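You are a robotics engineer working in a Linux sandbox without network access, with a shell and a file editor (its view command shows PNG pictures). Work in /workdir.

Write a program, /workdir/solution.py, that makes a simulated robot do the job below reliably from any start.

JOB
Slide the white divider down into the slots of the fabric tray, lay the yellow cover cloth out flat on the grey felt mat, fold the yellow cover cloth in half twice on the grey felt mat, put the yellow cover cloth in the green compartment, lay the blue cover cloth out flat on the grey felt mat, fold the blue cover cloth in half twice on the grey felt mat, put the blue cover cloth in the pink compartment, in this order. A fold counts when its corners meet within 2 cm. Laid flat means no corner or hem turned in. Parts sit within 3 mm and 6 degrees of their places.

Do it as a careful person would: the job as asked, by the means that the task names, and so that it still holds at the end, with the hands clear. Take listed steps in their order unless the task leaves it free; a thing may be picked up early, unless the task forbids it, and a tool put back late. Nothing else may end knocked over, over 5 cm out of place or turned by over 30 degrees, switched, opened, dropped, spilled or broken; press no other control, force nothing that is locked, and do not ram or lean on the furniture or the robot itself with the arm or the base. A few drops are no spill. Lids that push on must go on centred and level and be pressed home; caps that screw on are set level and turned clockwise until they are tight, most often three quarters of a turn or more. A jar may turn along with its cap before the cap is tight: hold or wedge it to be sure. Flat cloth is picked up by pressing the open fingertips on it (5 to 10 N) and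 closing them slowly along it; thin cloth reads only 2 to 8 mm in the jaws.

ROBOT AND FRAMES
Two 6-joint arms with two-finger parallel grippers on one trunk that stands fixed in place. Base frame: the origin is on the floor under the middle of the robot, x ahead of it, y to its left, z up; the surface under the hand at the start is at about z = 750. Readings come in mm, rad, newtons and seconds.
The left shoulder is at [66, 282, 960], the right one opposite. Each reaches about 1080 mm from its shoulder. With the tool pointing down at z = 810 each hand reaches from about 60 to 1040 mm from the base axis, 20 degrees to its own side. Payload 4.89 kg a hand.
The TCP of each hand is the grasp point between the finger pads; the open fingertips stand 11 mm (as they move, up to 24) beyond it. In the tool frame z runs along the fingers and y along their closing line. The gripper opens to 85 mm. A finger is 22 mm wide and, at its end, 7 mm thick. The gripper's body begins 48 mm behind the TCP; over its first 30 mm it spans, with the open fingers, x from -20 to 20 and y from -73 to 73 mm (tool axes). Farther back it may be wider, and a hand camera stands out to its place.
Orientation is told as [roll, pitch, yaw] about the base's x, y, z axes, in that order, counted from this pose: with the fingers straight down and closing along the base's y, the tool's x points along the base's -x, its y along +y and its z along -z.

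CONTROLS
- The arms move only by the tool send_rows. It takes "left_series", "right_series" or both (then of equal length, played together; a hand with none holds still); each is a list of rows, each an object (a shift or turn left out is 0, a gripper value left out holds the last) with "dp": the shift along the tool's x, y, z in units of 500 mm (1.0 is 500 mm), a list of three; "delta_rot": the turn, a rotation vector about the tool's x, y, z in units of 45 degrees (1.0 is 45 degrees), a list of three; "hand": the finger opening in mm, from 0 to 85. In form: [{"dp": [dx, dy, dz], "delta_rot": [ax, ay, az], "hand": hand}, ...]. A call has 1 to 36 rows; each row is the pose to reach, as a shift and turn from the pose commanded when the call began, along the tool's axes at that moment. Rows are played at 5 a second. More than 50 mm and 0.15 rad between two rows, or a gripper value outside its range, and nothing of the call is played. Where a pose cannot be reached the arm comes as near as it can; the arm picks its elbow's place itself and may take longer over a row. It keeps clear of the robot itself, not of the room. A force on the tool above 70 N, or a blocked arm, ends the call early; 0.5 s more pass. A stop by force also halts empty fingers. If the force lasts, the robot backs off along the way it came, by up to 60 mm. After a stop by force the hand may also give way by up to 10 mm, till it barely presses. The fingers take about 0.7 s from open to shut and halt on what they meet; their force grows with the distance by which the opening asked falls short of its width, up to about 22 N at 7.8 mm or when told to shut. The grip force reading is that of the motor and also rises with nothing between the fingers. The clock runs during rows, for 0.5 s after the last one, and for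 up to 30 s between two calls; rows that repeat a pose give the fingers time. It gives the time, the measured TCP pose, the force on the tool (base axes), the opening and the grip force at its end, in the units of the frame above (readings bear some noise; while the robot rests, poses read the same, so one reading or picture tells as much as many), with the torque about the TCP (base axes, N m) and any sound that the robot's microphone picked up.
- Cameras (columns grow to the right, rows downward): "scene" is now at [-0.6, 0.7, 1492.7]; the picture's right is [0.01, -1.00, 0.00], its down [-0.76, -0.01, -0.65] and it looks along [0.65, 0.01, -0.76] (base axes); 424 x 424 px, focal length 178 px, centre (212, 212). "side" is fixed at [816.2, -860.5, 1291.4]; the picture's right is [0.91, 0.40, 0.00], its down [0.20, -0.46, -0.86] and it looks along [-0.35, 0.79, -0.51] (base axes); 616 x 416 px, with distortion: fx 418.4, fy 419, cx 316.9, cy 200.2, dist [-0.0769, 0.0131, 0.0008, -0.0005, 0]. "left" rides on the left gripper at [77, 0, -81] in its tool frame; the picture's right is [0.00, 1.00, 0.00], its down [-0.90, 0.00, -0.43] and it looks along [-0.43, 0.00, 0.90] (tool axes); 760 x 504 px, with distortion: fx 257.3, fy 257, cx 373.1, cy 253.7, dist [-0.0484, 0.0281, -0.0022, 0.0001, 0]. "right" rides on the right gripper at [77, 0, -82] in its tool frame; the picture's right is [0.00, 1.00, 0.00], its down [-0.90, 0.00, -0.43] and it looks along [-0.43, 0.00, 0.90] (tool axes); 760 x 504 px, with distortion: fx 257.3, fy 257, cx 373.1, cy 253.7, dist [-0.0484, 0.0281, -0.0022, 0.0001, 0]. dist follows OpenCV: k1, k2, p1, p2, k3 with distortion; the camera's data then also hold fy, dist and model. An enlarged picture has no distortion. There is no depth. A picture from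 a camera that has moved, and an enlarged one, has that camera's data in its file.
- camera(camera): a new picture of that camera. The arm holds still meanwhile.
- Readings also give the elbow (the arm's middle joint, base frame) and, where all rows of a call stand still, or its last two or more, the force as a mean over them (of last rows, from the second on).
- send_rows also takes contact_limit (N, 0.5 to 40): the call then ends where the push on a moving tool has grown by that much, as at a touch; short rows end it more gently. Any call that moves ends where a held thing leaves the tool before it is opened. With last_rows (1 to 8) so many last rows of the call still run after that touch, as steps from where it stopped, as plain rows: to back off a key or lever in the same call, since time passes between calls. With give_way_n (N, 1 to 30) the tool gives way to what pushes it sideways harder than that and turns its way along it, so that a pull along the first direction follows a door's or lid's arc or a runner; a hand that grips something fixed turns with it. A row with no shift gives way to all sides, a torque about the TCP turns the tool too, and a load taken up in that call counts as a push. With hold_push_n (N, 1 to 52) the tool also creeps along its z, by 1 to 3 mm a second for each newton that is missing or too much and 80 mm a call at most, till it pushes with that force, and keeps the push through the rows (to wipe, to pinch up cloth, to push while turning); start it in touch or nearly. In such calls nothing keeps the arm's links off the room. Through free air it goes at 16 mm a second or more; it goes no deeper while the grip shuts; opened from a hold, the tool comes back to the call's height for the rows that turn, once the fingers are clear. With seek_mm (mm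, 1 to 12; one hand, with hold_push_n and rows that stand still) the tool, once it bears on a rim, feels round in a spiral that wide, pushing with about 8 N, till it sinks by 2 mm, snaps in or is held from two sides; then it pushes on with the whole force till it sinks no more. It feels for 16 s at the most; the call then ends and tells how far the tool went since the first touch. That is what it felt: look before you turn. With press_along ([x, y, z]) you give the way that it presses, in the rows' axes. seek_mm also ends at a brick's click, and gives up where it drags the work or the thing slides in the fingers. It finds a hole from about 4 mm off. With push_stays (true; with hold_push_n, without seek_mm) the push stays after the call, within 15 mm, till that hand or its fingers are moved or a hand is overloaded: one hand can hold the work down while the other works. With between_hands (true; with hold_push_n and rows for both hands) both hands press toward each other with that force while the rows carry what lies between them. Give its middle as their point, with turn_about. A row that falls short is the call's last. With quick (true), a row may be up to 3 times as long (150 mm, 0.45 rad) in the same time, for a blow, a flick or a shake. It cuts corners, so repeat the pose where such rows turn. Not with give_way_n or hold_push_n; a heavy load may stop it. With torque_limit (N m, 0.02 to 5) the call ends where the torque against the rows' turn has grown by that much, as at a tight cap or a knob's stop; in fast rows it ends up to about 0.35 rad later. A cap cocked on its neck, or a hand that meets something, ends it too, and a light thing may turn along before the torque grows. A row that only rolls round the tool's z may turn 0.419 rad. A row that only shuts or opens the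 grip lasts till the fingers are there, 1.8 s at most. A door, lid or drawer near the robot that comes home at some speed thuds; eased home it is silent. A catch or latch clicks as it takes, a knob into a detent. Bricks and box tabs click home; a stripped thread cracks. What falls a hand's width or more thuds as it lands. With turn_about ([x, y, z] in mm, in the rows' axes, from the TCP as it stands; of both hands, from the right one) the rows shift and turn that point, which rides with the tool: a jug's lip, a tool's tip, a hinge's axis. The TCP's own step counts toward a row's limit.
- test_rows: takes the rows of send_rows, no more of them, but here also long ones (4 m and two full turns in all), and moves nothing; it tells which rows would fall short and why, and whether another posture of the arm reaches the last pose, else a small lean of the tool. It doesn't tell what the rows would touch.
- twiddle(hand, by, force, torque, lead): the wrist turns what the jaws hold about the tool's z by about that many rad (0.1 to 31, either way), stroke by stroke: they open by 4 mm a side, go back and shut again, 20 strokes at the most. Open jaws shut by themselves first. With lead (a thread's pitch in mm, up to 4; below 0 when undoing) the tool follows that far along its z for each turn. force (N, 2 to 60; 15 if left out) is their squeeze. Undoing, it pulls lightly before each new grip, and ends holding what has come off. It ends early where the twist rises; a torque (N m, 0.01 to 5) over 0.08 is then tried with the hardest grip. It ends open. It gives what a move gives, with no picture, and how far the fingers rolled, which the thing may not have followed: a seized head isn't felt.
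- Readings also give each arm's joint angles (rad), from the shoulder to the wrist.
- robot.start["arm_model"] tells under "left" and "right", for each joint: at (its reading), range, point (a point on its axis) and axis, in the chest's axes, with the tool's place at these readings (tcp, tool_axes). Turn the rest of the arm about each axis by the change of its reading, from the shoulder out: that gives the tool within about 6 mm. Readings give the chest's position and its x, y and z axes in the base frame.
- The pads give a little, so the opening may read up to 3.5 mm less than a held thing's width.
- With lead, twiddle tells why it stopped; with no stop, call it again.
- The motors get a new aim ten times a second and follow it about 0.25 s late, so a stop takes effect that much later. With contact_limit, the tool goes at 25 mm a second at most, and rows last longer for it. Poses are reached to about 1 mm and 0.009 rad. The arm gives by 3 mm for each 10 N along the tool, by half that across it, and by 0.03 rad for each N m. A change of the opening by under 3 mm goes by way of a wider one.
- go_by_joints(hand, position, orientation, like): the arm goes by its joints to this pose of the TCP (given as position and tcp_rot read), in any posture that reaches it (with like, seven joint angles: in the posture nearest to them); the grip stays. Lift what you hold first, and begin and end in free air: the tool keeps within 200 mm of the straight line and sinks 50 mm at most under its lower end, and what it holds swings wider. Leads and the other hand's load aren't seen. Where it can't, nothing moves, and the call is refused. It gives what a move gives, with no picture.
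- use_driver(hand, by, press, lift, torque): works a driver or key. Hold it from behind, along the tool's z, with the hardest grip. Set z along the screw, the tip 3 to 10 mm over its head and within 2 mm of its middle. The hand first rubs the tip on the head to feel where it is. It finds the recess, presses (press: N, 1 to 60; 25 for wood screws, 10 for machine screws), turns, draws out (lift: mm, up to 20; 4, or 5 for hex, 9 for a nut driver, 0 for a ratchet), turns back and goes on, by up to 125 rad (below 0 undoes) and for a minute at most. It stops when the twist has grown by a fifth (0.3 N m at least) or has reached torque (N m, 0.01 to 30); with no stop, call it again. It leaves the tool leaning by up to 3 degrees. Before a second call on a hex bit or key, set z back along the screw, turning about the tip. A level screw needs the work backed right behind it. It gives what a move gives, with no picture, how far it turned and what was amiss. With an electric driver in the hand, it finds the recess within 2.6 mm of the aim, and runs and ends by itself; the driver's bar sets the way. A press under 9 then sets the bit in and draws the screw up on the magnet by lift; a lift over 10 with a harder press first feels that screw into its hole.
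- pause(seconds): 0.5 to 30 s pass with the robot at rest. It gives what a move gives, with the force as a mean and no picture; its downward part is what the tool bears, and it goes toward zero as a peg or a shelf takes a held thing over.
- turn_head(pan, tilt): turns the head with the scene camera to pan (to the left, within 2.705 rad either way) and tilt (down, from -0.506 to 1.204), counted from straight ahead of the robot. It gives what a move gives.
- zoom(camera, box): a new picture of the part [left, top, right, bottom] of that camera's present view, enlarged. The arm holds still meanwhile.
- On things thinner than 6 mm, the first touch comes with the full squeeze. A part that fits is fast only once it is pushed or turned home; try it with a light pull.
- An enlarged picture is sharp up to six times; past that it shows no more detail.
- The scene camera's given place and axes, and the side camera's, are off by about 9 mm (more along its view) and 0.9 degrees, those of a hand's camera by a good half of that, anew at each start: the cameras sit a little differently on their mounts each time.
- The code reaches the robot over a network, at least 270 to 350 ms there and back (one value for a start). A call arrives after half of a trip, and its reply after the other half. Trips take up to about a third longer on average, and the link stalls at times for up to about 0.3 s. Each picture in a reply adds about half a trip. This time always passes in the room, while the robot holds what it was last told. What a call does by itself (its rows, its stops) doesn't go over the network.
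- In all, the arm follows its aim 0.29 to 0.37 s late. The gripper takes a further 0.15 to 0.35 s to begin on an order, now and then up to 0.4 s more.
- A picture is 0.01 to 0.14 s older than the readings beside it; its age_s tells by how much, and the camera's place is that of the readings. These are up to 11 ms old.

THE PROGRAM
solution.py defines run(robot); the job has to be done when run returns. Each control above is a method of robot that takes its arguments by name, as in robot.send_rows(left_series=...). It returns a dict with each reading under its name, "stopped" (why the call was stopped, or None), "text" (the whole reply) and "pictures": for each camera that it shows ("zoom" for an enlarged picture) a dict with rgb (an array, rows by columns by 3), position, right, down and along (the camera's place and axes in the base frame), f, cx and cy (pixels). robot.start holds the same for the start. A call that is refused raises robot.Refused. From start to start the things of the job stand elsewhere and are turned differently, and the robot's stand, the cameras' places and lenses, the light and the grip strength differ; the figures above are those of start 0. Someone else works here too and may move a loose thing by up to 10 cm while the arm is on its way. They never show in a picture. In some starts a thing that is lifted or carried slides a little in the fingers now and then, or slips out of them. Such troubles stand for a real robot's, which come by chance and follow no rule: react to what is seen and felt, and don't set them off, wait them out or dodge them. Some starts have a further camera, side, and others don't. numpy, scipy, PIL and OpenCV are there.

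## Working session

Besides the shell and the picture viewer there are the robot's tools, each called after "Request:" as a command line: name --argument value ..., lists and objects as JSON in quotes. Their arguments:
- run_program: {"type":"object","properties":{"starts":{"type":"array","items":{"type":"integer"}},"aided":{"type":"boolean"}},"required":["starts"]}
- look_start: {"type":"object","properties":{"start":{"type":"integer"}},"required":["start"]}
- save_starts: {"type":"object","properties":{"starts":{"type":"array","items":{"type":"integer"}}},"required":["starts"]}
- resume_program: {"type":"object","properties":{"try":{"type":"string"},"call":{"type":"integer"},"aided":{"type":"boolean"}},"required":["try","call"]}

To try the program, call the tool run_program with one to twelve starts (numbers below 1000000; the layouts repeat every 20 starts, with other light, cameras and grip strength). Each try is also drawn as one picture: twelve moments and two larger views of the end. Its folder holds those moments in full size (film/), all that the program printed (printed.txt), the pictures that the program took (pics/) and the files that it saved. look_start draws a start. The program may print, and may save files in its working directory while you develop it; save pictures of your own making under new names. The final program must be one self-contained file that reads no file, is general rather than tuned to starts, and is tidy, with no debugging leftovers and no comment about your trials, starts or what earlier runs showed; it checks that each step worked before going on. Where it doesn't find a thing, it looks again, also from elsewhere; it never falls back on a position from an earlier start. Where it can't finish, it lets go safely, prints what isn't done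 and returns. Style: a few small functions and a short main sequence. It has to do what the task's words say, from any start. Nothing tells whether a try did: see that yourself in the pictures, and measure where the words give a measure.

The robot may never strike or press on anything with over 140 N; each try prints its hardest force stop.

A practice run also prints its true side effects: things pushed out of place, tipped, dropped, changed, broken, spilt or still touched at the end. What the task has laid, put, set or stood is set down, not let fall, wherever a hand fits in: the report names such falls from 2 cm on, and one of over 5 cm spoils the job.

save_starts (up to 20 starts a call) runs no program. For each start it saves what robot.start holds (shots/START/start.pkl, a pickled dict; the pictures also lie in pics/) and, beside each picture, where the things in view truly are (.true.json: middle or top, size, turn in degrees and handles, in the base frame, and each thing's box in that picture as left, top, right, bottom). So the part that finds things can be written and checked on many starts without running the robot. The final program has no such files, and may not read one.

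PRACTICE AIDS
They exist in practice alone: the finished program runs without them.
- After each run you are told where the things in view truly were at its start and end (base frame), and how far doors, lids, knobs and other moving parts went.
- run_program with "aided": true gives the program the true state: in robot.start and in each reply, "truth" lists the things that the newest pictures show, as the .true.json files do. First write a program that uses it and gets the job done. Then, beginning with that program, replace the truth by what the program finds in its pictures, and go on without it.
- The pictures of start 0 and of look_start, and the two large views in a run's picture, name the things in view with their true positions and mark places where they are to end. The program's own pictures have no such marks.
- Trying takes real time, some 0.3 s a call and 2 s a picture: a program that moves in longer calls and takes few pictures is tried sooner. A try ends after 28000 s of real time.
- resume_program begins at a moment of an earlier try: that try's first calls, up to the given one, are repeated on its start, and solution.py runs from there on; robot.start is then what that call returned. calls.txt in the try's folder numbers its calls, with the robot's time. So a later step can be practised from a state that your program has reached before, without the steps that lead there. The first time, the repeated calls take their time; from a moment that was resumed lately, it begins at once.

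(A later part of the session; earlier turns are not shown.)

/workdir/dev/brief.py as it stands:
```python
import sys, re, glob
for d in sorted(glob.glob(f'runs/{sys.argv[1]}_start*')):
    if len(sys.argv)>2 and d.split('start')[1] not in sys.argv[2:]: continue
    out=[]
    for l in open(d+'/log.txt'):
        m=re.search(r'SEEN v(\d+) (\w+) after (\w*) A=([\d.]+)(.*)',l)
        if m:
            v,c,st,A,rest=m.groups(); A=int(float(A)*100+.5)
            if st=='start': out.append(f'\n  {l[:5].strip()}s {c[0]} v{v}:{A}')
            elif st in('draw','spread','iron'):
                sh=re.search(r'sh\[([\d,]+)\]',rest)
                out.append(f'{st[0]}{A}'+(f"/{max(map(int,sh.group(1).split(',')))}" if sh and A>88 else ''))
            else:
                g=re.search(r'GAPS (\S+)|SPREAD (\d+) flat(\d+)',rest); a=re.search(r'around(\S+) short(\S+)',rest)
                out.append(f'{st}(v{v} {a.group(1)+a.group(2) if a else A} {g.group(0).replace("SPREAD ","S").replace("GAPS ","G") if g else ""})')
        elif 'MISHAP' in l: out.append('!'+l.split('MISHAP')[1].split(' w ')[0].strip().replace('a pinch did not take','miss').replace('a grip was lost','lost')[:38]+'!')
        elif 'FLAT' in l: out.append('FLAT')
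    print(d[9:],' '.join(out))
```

Request:
run_program --starts '[28,30,33,36,37,38,39,40,41,42,43,44]' --aided true

```text
start 28: the program ran to its end; ended at 615 s after 225 calls; force stops 0; side effects: none; picture: runs/119_start28/film.png
truly, at the start (base frame, mm): white divider middle [727.0, -492.0, 779.0], turned -39.0 degrees; yellow cover cloth middle [556.0, 307.0, 767.0], its own corners [[517.0, 301.0, 752.0], [540.0, 397.0, 751.0], [505.0, 247.0, 774.0], [600.0, 181.0, 751.0]], 27% lying open; grey felt mat top [625.0, -15.0, 754.0], turned -90.0 degrees; green compartment top [723.0, -315.0, 757.0], turned -90.0 degrees; blue cover cloth middle [750.0, 308.0, 766.0], its own corners [[645.0, 335.0, 751.0], [712.0, 268.0, 751.0], [785.0, 182.0, 751.0], [804.0, 389.0, 751.0]], 35% lying open; pink compartment top [544.0, -315.0, 757.0], turned -90.0 degrees; fabric tray middle [633.0, -315.0, 770.0], turned -90.0 degrees
truly, at the end (base frame, mm): white divider middle [633.0, -314.0, 780.0], turned -90.0 degrees; yellow cover cloth middle [591.0, -36.0, 760.0], its own corners [[665.0, 34.0, 760.0], [564.0, -39.0, 764.0], [652.0, 27.0, 762.0], [664.0, 31.0, 758.0]], 27% lying open; grey felt mat top [625.0, -15.0, 754.0], turned -90.0 degrees; green compartment top [723.0, -314.0, 757.0], turned -90.0 degrees; blue cover cloth middle [750.0, 308.0, 766.0], its own corners [[645.0, 335.0, 751.0], [712.0, 268.0, 751.0], [785.0, 182.0, 751.0], [804.0, 389.0, 751.0]], 35% lying open; pink compartment top [544.0, -314.0, 757.0], turned -90.0 degrees; fabric tray middle [633.0, -314.0, 770.0], turned -90.0 degrees; slotted stand middle [727.0, -492.0, 760.0], turned -129.0 degrees
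truly, parts that move: light switch rocker turns from -7 (shut) to 7 (open) degrees: 7 at the start, 7 to 7 on the way, 7 at the end
Stopped: dev time limit. Not done: yellow cloth in the green compartment; blue cloth in the pink compartment.

start 30: the program ran to its end; ended at 650 s after 246 calls; force stops 0; side effects: none; picture: runs/119_start30/film.png
truly, at the start (base frame, mm): white divider middle [629.0, -497.0, 779.0], turned 21.0 degrees; yellow cover cloth middle [556.0, 307.0, 767.0], its own corners [[517.0, 301.0, 752.0], [540.0, 397.0, 751.0], [505.0, 247.0, 774.0], [600.0, 181.0, 751.0]], 27% lying open; grey felt mat top [625.0, -15.0, 754.0], turned -90.0 degrees; green compartment top [723.0, -315.0, 757.0], turned -90.0 degrees; blue cover cloth middle [750.0, 308.0, 766.0], its own corners [[645.0, 335.0, 751.0], [712.0, 268.0, 751.0], [785.0, 182.0, 751.0], [804.0, 389.0, 751.0]], 35% lying open; pink compartment top [544.0, -315.0, 757.0], turned -90.0 degrees; fabric tray middle [633.0, -315.0, 770.0], turned -90.0 degrees
truly, at the end (base frame, mm): white divider middle [633.0, -316.0, 780.0], turned -90.0 degrees; yellow cover cloth middle [719.0, -325.0, 768.0], its own corners [[795.0, -277.0, 772.0], [786.0, -267.0, 766.0], [797.0, -280.0, 758.0], [782.0, -274.0, 774.0]], 23% lying open; grey felt mat top [625.0, -15.0, 754.0], turned -90.0 degrees; green compartment top [723.0, -315.0, 757.0], turned -90.0 degrees; blue cover cloth middle [750.0, 308.0, 766.0], its own corners [[645.0, 335.0, 751.0], [712.0, 268.0, 751.0], [785.0, 182.0, 751.0], [804.0, 389.0, 751.0]], 35% lying open; pink compartment top [544.0, -315.0, 757.0], turned -90.0 degrees; fabric tray middle [633.0, -315.0, 770.0], turned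 -90.0 degrees; slotted stand middle [629.0, -497.0, 760.0], turned -69.0 degrees
truly, parts that move: light switch rocker turns from -7 (shut) to 7 (open) degrees: 7 at the start, 7 to 7 on the way, 7 at the end; door lever turns from 0 (shut) to 40 (open) degrees: -0 at the start, -0 to -0 on the way, -0 at the end
Stopped: dev time limit. Not done: blue cloth in the pink compartment.

start 33: the program ran to its end; ended at 205 s after 106 calls; force stops 0; side effects: none; picture: runs/119_start33/film.png
truly, at the start (base frame, mm): white divider middle [580.0, -469.0, 779.0], turned 2.0 degrees; yellow cover cloth middle [556.0, 307.0, 767.0], its own corners [[517.0, 301.0, 752.0], [540.0, 397.0, 751.0], [505.0, 247.0, 774.0], [600.0, 181.0, 751.0]], 27% lying open; grey felt mat top [625.0, -15.0, 754.0], turned -90.0 degrees; green compartment top [723.0, -315.0, 757.0], turned -90.0 degrees; blue cover cloth middle [750.0, 308.0, 766.0], its own corners [[645.0, 335.0, 751.0], [712.0, 268.0, 751.0], [785.0, 182.0, 751.0], [804.0, 389.0, 751.0]], 35% lying open; pink compartment top [544.0, -315.0, 757.0], turned -90.0 degrees; fabric tray middle [633.0, -315.0, 770.0], turned -90.0 degrees; slotted stand middle [580.0, -469.0, 760.0], turned -88.0 degrees; light switch rocker middle [1036.0, 200.0, 1143.0], turned to 7.0 degrees (shut -7.0, open 7.0)
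truly, at the end (base frame, mm): white divider middle [604.0, -291.0, 779.0], turned -81.0 degrees; yellow cover cloth middle [556.0, 307.0, 767.0], its own corners [[517.0, 301.0, 752.0], [540.0, 397.0, 751.0], [505.0, 247.0, 774.0], [600.0, 181.0, 751.0]], 27% lying open; grey felt mat top [625.0, -15.0, 754.0], turned -90.0 degrees; green compartment top [723.0, -315.0, 757.0], turned -90.0 degrees; blue cover cloth middle [750.0, 308.0, 766.0], its own corners [[645.0, 335.0, 751.0], [712.0, 268.0, 751.0], [785.0, 182.0, 751.0], [804.0, 389.0, 751.0]], 35% lying open; pink compartment top [544.0, -315.0, 757.0], turned -90.0 degrees; fabric tray middle [633.0, -315.0, 770.0], turned -90.0 degrees; slotted stand middle [580.0, -469.0, 760.0], turned -88.0 degrees
truly, parts that move: light switch rocker turns from -7 (shut) to 7 (open) degrees: 7 at the start, 7 to 7 on the way, 7 at the end
Stopped: the divider was not found. Not done: divider in the tray; blue cloth in the pink compartment; yellow cloth in the green compartment.

start 36: the program ran to its end; ended at 154 s after 78 calls; force stops 0; side effects: none; picture: runs/119_start36/film.png
truly, at the start (base frame, mm): white divider middle [559.0, -482.0, 779.0], turned 4.0 degrees; yellow cover cloth middle [556.0, 307.0, 767.0], its own corners [[517.0, 301.0, 752.0], [540.0, 397.0, 751.0], [505.0, 247.0, 774.0], [600.0, 181.0, 751.0]], 27% lying open; grey felt mat top [625.0, -15.0, 754.0], turned -90.0 degrees; green compartment top [723.0, -315.0, 757.0], turned -90.0 degrees; blue cover cloth middle [750.0, 308.0, 766.0], its own corners [[645.0, 335.0, 751.0], [712.0, 268.0, 751.0], [785.0, 182.0, 751.0], [804.0, 389.0, 751.0]], 35% lying open; pink compartment top [544.0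, -315.0, 757.0], turned -90.0 degrees; fabric tray middle [633.0, -315.0, 770.0], turned -90.0 degrees; light switch rocker middle [1036.0, 200.0, 1143.0], turned to 7.0 degrees (shut -7.0, open 7.0); slotted stand middle [559.0, -482.0, 760.0], turned -86.0 degrees
truly, at the end (base frame, mm): white divider middle [768.0, -448.0, 752.0], turned 17.0 degrees; yellow cover cloth middle [556.0, 307.0, 767.0], its own corners [[517.0, 301.0, 752.0], [540.0, 397.0, 751.0], [505.0, 247.0, 774.0], [600.0, 181.0, 751.0]], 27% lying open; grey felt mat top [625.0, -15.0, 754.0], turned -90.0 degrees; green compartment top [722.0, -315.0, 757.0], turned -90.0 degrees; blue cover cloth middle [750.0, 308.0, 766.0], its own corners [[645.0, 335.0, 751.0], [712.0, 268.0, 751.0], [785.0, 182.0, 751.0], [804.0, 389.0, 751.0]], 35% lying open; pink compartment top [543.0, -315.0, 757.0], turned -90.0 degrees; fabric tray middle [633.0, -315.0, 770.0], turned -90.0 degrees; slotted stand middle [559.0, -482.0, 760.0], turned -86.0 degrees
truly, parts that move: light switch rocker turns from -7 (shut) to 7 (open) degrees: 7 at the start, 7 to 7 on the way, 7 at the end
Stopped: the divider was not found. Not done: divider in the tray; yellow cloth in the green compartment; blue cloth in the pink compartment.

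start 37: the program ran to its end; ended at 647 s after 243 calls; force stops 0; side effects: none; picture: runs/119_start37/film.png
truly, at the start (base frame, mm): white divider middle [700.0, -464.0, 779.0], turned -22.0 degrees; yellow cover cloth middle [556.0, 307.0, 767.0], its own corners [[517.0, 301.0, 752.0], [539.0, 397.0, 751.0], [505.0, 247.0, 774.0], [600.0, 182.0, 751.0]], 27% lying open; grey felt mat top [625.0, -15.0, 754.0], turned -90.0 degrees; green compartment top [723.0, -315.0, 757.0], turned -90.0 degrees; blue cover cloth middle [750.0, 308.0, 766.0], its own corners [[645.0, 336.0, 751.0], [712.0, 268.0, 751.0], [785.0, 183.0, 751.0], [804.0, 389.0, 751.0]], 35% lying open; pink compartment top [544.0, -315.0, 757.0], turned -90.0 degrees; fabric tray middle [633.0, -315.0, 770.0], turned -90.0 degrees; slotted stand middle [700.0, -464.0, 760.0], turned -112.0 degrees
truly, at the end (base frame, mm): white divider middle [627.0, -314.0, 780.0], turned -90.0 degrees; yellow cover cloth middle [635.0, -20.0, 768.0], its own corners [[595.0, -1.0, 755.0], [530.0, 95.0, 755.0], [597.0, -29.0, 756.0], [778.0, -139.0, 755.0]], 36% lying open; grey felt mat top [625.0, -15.0, 754.0], turned -90.0 degrees; green compartment top [716.0, -314.0, 757.0], turned -90.0 degrees; blue cover cloth middle [534.0, -327.0, 766.0], its own corners [[574.0, -262.0, 763.0], [595.0, -280.0, 772.0], [624.0, -285.0, 767.0], [624.0, -292.0, 769.0]], 26% lying open; pink compartment top [537.0, -313.0, 757.0], turned -90.0 degrees; fabric tray middle [627.0, -314.0, 770.0], turned -90.0 degrees; slotted stand middle [700.0, -464.0, 760.0], turned -112.0 degrees
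truly, parts that move: light switch rocker turns from -7 (shut) to 7 (open) degrees: 7 at the start, 7 to 7 on the way, 7 at the end; door lever turns from 0 (shut) to 40 (open) degrees: -0 at the start, -0 to -0 on the way, -0 at the end
Stopped: dev time limit. Not done: yellow cloth in the green compartment.

start 38: the program ran to its end; ended at 627 s after 229 calls; force stops 0; side effects: none; picture: runs/119_start38/film.png
truly, at the start (base frame, mm): white divider middle [578.0, -483.0, 779.0], turned -9.0 degrees; yellow cover cloth middle [556.0, 307.0, 767.0], its own corners [[517.0, 301.0, 752.0], [539.0, 397.0, 751.0], [505.0, 247.0, 774.0], [600.0, 182.0, 751.0]], 27% lying open; grey felt mat top [625.0, -15.0, 754.0], turned -90.0 degrees; green compartment top [723.0, -315.0, 757.0], turned -90.0 degrees; blue cover cloth middle [750.0, 308.0, 766.0], its own corners [[645.0, 336.0, 751.0], [712.0, 268.0, 751.0], [785.0, 183.0, 751.0], [804.0, 389.0, 751.0]], 35% lying open; pink compartment top [544.0, -315.0, 757.0], turned -90.0 degrees; fabric tray middle [633.0, -315.0, 770.0], turned -90.0 degrees; slotted stand middle [578.0, -483.0, 760.0], turned -99.0 degrees
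truly, at the end (base frame, mm): white divider middle [633.0, -314.0, 780.0], turned -90.0 degrees; yellow cover cloth middle [718.0, -304.0, 764.0], its own corners [[761.0, -232.0, 776.0], [768.0, -232.0, 773.0], [766.0, -228.0, 774.0], [762.0, -249.0, 758.0]], 25% lying open; grey felt mat top [625.0, -15.0, 754.0], turned -90.0 degrees; green compartment top [723.0, -315.0, 757.0], turned -90.0 degrees; blue cover cloth middle [670.0, -16.0, 756.0], its own corners [[536.0, -152.0, 755.0], [544.0, 122.0, 755.0], [758.0, 116.0, 761.0], [761.0, -151.0, 778.0]], 87% lying open; pink compartment top [544.0, -315.0, 757.0], turned -90.0 degrees; fabric tray middle [633.0, -315.0, 770.0], turned -90.0 degrees; slotted stand middle [578.0, -484.0, 760.0], turned -99.0 degrees
truly, parts that move: light switch rocker turns from -7 (shut) to 7 (open) degrees: 7 at the start, 7 to 7 on the way, 7 at the end
Stopped: dev time limit. Not done: blue cloth in the pink compartment.

start 39: the program ran to its end; ended at 674 s after 264 calls; force stops 0; side effects: none; picture: runs/119_start39/film.png
truly, at the start (base frame, mm): white divider middle [626.0, -496.0, 779.0], turned -15.0 degrees; yellow cover cloth middle [556.0, 307.0, 767.0], its own corners [[517.0, 301.0, 752.0], [540.0, 397.0, 751.0], [505.0, 247.0, 774.0], [600.0, 181.0, 751.0]], 27% lying open; grey felt mat top [625.0, -15.0, 754.0], turned -90.0 degrees; green compartment top [723.0, -315.0, 757.0], turned -90.0 degrees; blue cover cloth middle [750.0, 308.0, 766.0], its own corners [[645.0, 335.0, 751.0], [712.0, 268.0, 751.0], [785.0, 182.0, 751.0], [804.0, 389.0, 751.0]], 35% lying open; pink compartment top [544.0, -315.0, 757.0], turned -90.0 degrees; fabric tray middle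 [633.0, -315.0, 770.0], turned -90.0 degrees; slotted stand middle [626.0, -496.0, 760.0], turned -105.0 degrees
truly, at the end (base frame, mm): white divider middle [633.0, -315.0, 780.0], turned -90.0 degrees; yellow cover cloth middle [556.0, 307.0, 767.0], its own corners [[517.0, 301.0, 752.0], [540.0, 397.0, 751.0], [505.0, 246.0, 773.0], [600.0, 181.0, 751.0]], 27% lying open; grey felt mat top [625.0, -15.0, 754.0], turned -90.0 degrees; green compartment top [723.0, -314.0, 757.0], turned -90.0 degrees; blue cover cloth middle [542.0, -309.0, 764.0], its own corners [[608.0, -240.0, 766.0], [614.0, -248.0, 759.0], [581.0, -241.0, 776.0], [584.0, -241.0, 761.0]], 26% lying open; pink compartment top [544.0, -315.0, 757.0], turned -90.0 degrees; fabric tray middle [633.0, -315.0, 770.0], turned -90.0 degrees; slotted stand middle [627.0, -494.0, 760.0], turned -105.0 degrees
truly, parts that move: light switch rocker turns from -7 (shut) to 7 (open) degrees: 7 at the start, 7 to 7 on the way, 7 at the end; door lever turns from 0 (shut) to 40 (open) degrees: -0 at the start, -0 to -0 on the way, -0 at the end
Stopped: dev time limit. Not done: yellow cloth in the green compartment.

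start 40: the program ran to its end; ended at 156 s after 77 calls; force stops 0; side effects: none; picture: runs/119_start40/film.png
truly, at the start (base frame, mm): white divider middle [593.0, -469.0, 779.0], turned 9.0 degrees; yellow cover cloth middle [556.0, 307.0, 767.0], its own corners [[517.0, 301.0, 752.0], [540.0, 397.0, 751.0], [505.0, 247.0, 774.0], [600.0, 181.0, 751.0]], 27% lying open; grey felt mat top [625.0, -15.0, 754.0], turned -90.0 degrees; green compartment top [723.0, -315.0, 757.0], turned -90.0 degrees; blue cover cloth middle [750.0, 308.0, 766.0], its own corners [[645.0, 335.0, 751.0], [712.0, 268.0, 751.0], [785.0, 182.0, 751.0], [804.0, 389.0, 751.0]], 35% lying open; pink compartment top [544.0, -315.0, 757.0], turned -90.0 degrees; fabric tray middle [633.0, -315.0, 770.0], turned -90.0 degrees; slotted stand middle [593.0, -469.0, 760.0], turned -81.0 degrees
truly, at the end (base frame, mm): white divider middle [595.0, -470.0, 779.0], turned 10.0 degrees; yellow cover cloth middle [556.0, 307.0, 767.0], its own corners [[517.0, 301.0, 752.0], [540.0, 397.0, 751.0], [505.0, 247.0, 774.0], [600.0, 181.0, 751.0]], 27% lying open; grey felt mat top [625.0, -15.0, 754.0], turned -90.0 degrees; green compartment top [723.0, -315.0, 757.0], turned -90.0 degrees; blue cover cloth middle [750.0, 308.0, 766.0], its own corners [[645.0, 335.0, 751.0], [712.0, 268.0, 751.0], [785.0, 182.0, 751.0], [804.0, 389.0, 751.0]], 35% lying open; pink compartment top [544.0, -315.0, 757.0], turned -90.0 degrees; fabric tray middle [633.0, -315.0, 770.0], turned -90.0 degrees; slotted stand middle [593.0, -468.0, 760.0], turned -80.0 degrees
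truly, parts that move: light switch rocker turns from -7 (shut) to 7 (open) degrees: 7 at the start, 7 to 7 on the way, 7 at the end
Stopped: the divider was not found. Not done: divider in the tray; yellow cloth in the green compartment; blue cloth in the pink compartment.

start 41: the program ran to its end; ended at 452 s after 166 calls; force stops 0; side effects: none; picture: runs/119_start41/film.png
truly, at the start (base frame, mm): white divider middle [688.0, -492.0, 779.0], turned -10.0 degrees; yellow cover cloth middle [556.0, 307.0, 767.0], its own corners [[517.0, 301.0, 752.0], [540.0, 397.0, 751.0], [505.0, 247.0, 774.0], [600.0, 181.0, 751.0]], 27% lying open; grey felt mat top [625.0, -15.0, 754.0], turned -90.0 degrees; green compartment top [723.0, -315.0, 757.0], turned -90.0 degrees; blue cover cloth middle [750.0, 308.0, 766.0], its own corners [[645.0, 335.0, 751.0], [712.0, 268.0, 751.0], [785.0, 182.0, 751.0], [804.0, 389.0, 751.0]], 35% lying open; pink compartment top [544.0, -315.0, 757.0], turned -90.0 degrees; fabric tray middle [633.0, -315.0, 770.0], turned -90.0 degrees; slotted stand middle [688.0, -492.0, 760.0], turned -100.0 degrees; light switch rocker middle [1036.0, 200.0, 1143.0], turned to 7.0 degrees (shut -7.0, open 7.0)
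truly, at the end (base frame, mm): white divider middle [633.0, -315.0, 780.0], turned -90.0 degrees; yellow cover cloth middle [556.0, 307.0, 767.0], its own corners [[517.0, 301.0, 752.0], [540.0, 397.0, 751.0], [505.0, 246.0, 773.0], [600.0, 181.0, 751.0]], 27% lying open; grey felt mat top [625.0, -15.0, 754.0], turned -90.0 degrees; green compartment top [723.0, -315.0, 757.0], turned -90.0 degrees; blue cover cloth middle [590.0, -50.0, 759.0], its own corners [[662.0, 11.0, 759.0], [648.0, 5.0, 758.0], [656.0, -2.0, 765.0], [655.0, 5.0, 762.0]], 27% lying open; pink compartment top [544.0, -315.0, 757.0], turned -90.0 degrees; fabric tray middle [633.0, -315.0, 770.0], turned -90.0 degrees; slotted stand middle [688.0, -492.0, 760.0], turned -100.0 degrees
truly, parts that move: light switch rocker turns from -7 (shut) to 7 (open) degrees: 7 at the start, 7 to 7 on the way, 7 at the end; door lever turns from 0 (shut) to 40 (open) degrees: -0 at the start, -0 to -0 on the way, -0 at the end
Stopped: a pose was out of reach. Not done: blue cloth in the pink compartment; yellow cloth in the green compartment.

start 42: the program ran to its end; ended at 167 s after 88 calls; force stops 0; side effects: none; picture: runs/119_start42/film.png
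truly, at the start (base frame, mm): white divider middle [615.0, -475.0, 779.0], turned -13.0 degrees; yellow cover cloth middle [556.0, 307.0, 767.0], its own corners [[517.0, 301.0, 752.0], [540.0, 397.0, 751.0], [505.0, 247.0, 774.0], [600.0, 181.0, 751.0]], 27% lying open; grey felt mat top [625.0, -15.0, 754.0], turned -90.0 degrees; green compartment top [723.0, -315.0, 757.0], turned -90.0 degrees; blue cover cloth middle [750.0, 308.0, 766.0], its own corners [[645.0, 335.0, 751.0], [712.0, 268.0, 751.0], [785.0, 182.0, 751.0], [804.0, 389.0, 751.0]], 35% lying open; pink compartment top [544.0, -315.0, 757.0], turned -90.0 degrees; fabric tray middle [633.0, -315.0, 770.0], turned -90.0 degrees; slotted stand middle [615.0, -475.0, 760.0], turned -103.0 degrees
truly, at the end (base frame, mm): white divider middle [653.0, -277.0, 781.0], turned -86.0 degrees; yellow cover cloth middle [556.0, 307.0, 767.0], its own corners [[517.0, 301.0, 752.0], [540.0, 397.0, 751.0], [505.0, 247.0, 774.0], [600.0, 181.0, 751.0]], 27% lying open; grey felt mat top [625.0, -15.0, 754.0], turned -90.0 degrees; green compartment top [722.0, -315.0, 757.0], turned -90.0 degrees; blue cover cloth middle [750.0, 308.0, 766.0], its own corners [[645.0, 335.0, 751.0], [712.0, 268.0, 751.0], [785.0, 182.0, 751.0], [804.0, 389.0, 751.0]], 35% lying open; pink compartment top [543.0, -315.0, 757.0], turned -90.0 degrees; fabric tray middle [633.0, -315.0, 770.0], turned -90.0 degrees; slotted stand middle [615.0, -475.0, 760.0], turned -103.0 degrees
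truly, parts that move: light switch rocker turns from -7 (shut) to 7 (open) degrees: 7 at the start, 7 to 7 on the way, 7 at the end; door lever turns from 0 (shut) to 40 (open) degrees: -0 at the start, -0 to -0 on the way, -0 at the end
Stopped: the divider was not found. Not done: divider in the tray; yellow cloth in the green compartment; blue cloth in the pink compartment.

start 43: the program ran to its end; ended at 640 s after 237 calls; force stops 0; side effects: none; picture: runs/119_start43/film.png
truly, at the start (base frame, mm): white divider middle [711.0, -483.0, 779.0], turned 28.0 degrees; yellow cover cloth middle [556.0, 307.0, 767.0], its own corners [[517.0, 301.0, 752.0], [540.0, 397.0, 751.0], [505.0, 247.0, 774.0], [600.0, 181.0, 751.0]], 27% lying open; grey felt mat top [625.0, -15.0, 754.0], turned -90.0 degrees; green compartment top [723.0, -315.0, 757.0], turned -90.0 degrees; blue cover cloth middle [750.0, 308.0, 766.0], its own corners [[645.0, 335.0, 751.0], [712.0, 268.0, 751.0], [785.0, 182.0, 751.0], [804.0, 389.0, 751.0]], 35% lying open; pink compartment top [544.0, -315.0, 757.0], turned -90.0 degrees; fabric tray middle [633.0, -315.0, 770.0], turned -90.0 degrees
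truly, at the end (base frame, mm): white divider middle [633.0, -315.0, 780.0], turned -90.0 degrees; yellow cover cloth middle [556.0, 307.0, 767.0], its own corners [[517.0, 301.0, 752.0], [540.0, 397.0, 751.0], [505.0, 246.0, 773.0], [600.0, 181.0, 751.0]], 27% lying open; grey felt mat top [625.0, -15.0, 754.0], turned -90.0 degrees; green compartment top [723.0, -315.0, 757.0], turned -90.0 degrees; blue cover cloth middle [648.0, -51.0, 757.0], its own corners [[764.0, 94.0, 769.0], [518.0, 50.0, 774.0], [526.0, -156.0, 770.0], [790.0, -125.0, 779.0]], 87% lying open; pink compartment top [544.0, -315.0, 757.0], turned -90.0 degrees; fabric tray middle [633.0, -315.0, 770.0], turned -90.0 degrees; slotted stand middle [711.0, -484.0, 760.0], turned -62.0 degrees
truly, parts that move: light switch rocker turns from -7 (shut) to 7 (open) degrees: 7 at the start, 7 to 7 on the way, 7 at the end; door lever turns from 0 (shut) to 40 (open) degrees: -0 at the start, -0 to -0 on the way, -0 at the end
Stopped: dev time limit. Not done: blue cloth in the pink compartment; yellow cloth in the green compartment.

start 44: the program ran to its end; ended at 640 s after 230 calls; force stops 0; side effects: none; picture: runs/119_start44/film.png
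truly, at the start (base frame, mm): white divider middle [536.0, -478.0, 779.0], turned -3.0 degrees; yellow cover cloth middle [556.0, 307.0, 767.0], its own corners [[517.0, 301.0, 752.0], [540.0, 397.0, 751.0], [505.0, 247.0, 774.0], [600.0, 181.0, 751.0]], 27% lying open; grey felt mat top [625.0, -15.0, 754.0], turned -90.0 degrees; green compartment top [723.0, -315.0, 757.0], turned -90.0 degrees; blue cover cloth middle [750.0, 308.0, 766.0], its own corners [[645.0, 335.0, 751.0], [712.0, 268.0, 751.0], [785.0, 182.0, 751.0], [804.0, 389.0, 751.0]], 35% lying open; pink compartment top [544.0, -315.0, 757.0], turned -90.0 degrees; fabric tray middle [633.0, -315.0, 770.0], turned -90.0 degrees; slotted stand middle [536.0, -478.0, 760.0], turned -93.0 degrees; light switch rocker middle [1036.0, 200.0, 1143.0], turned to 7.0 degrees (shut -7.0, open 7.0)
truly, at the end (base frame, mm): white divider middle [633.0, -315.0, 780.0], turned -90.0 degrees; yellow cover cloth middle [724.0, -301.0, 763.0], its own corners [[803.0, -241.0, 758.0], [792.0, -235.0, 766.0], [763.0, -228.0, 774.0], [757.0, -228.0, 777.0]], 28% lying open; grey felt mat top [625.0, -15.0, 754.0], turned -90.0 degrees; green compartment top [723.0, -315.0, 757.0], turned -90.0 degrees; blue cover cloth middle [675.0, 1.0, 759.0], its own corners [[741.0, 69.0, 774.0], [568.0, 25.0, 755.0], [526.0, -110.0, 758.0], [751.0, -122.0, 774.0]], 67% lying open; pink compartment top [544.0, -315.0, 757.0], turned -90.0 degrees; fabric tray middle [633.0, -315.0, 770.0], turned -90.0 degrees; slotted stand middle [536.0, -479.0, 760.0], turned -93.0 degrees
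truly, parts that move: light switch rocker turns from -7 (shut) to 7 (open) degrees: 7 at the start, 7 to 7 on the way, 7 at the end
Stopped: dev time limit. Not done: blue cloth in the pink compartment.
```

```bash
cd /workdir && python3 dev/brief.py 119 | head -150
```

```text
start28 
  144s y v1:26 d36 d56 s73 s88 i91/8 i91/6 i91/5 i92/7 s97/7 i100/3 FLAT fold1(v12 [282,142][1,4,0,1] G[5,9]) fold2(v13 [145,143][3,1,3,2] S125 flat125)
start30 
  103s y v1:26 d36 s67 s75 s90/8 i97/5 i98/5 i99/4 i99/4 s99/7 i98/9 i100/5 FLAT fold1(v13 [283,142][6,0,0,1] G[8,15]) fold2(v14 [146,145][1,2,3,4] S18 flat14) stow(v15 [147,136][1,7,3,4] S23 flat17) 
  639s b v16:33
start33 !insert lost!
start36 
start37 
  144s b v1:33 d46 d50 d50 s67 !spread miss! s63 s90/7 i99/3 FLAT fold1(v9 [281,142][2,6,0,1] G[7,11]) fold2(v10 [149,146][0,4,3,3] S24 flat23) stow(v11 [149,145][1,5,13,4] S59 flat58) 
  595s y v12:27 d36
start38 
  101s y v1:26 d38 s72 !spread lost! s67 s83 s98/4 FLAT fold1(v7 [284,142][4,5,1,1] G[5,9]) fold2(v8 [147,144][2,3,3,5] S13 flat6) stow(v9 [142,140][1,9,2,4] S27 flat21) 
  475s b v10:33 d35 s78 s88
start39 !insert lost! !straddle lost! 
  287s b v3:33 d43 s53 s86 s97/4 i99/2 FLAT fold1(v9 [282,140][1,1,2,4] G[7,18]) fold2(v10 [145,142][4,2,3,3] S18 flat10) stow(v11 [141,139][3,5,0,1] S38 flat34) 
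  662s y v12:26
start40 !take_from_stand lost!
start41 
  98s b v1:33 d59 s65 s61 s80 s89/6 i100/6 FLAT fold1(v8 [282,141][2,1,1,4] G[15,16]) !fold_again a pose was out of reach!
start42 !insert lost!
start43 
  98s b v1:33 d44 s74 !spread lost! s67 s75 s70 d36 !spread miss! s37 s32 s33 d41 s82 s86
start44 
  106s y v1:26 d37 s61 s78 s89/5 i98/3 FLAT fold1(v7 [280,143][4,5,2,1] G[6,7]) fold2(v8 [144,141][3,4,2,3] S10 flat4) stow(v9 [150,148][1,13,10,3] S51 flat48) 
  484s b v10:33 d46 s72 s67
```

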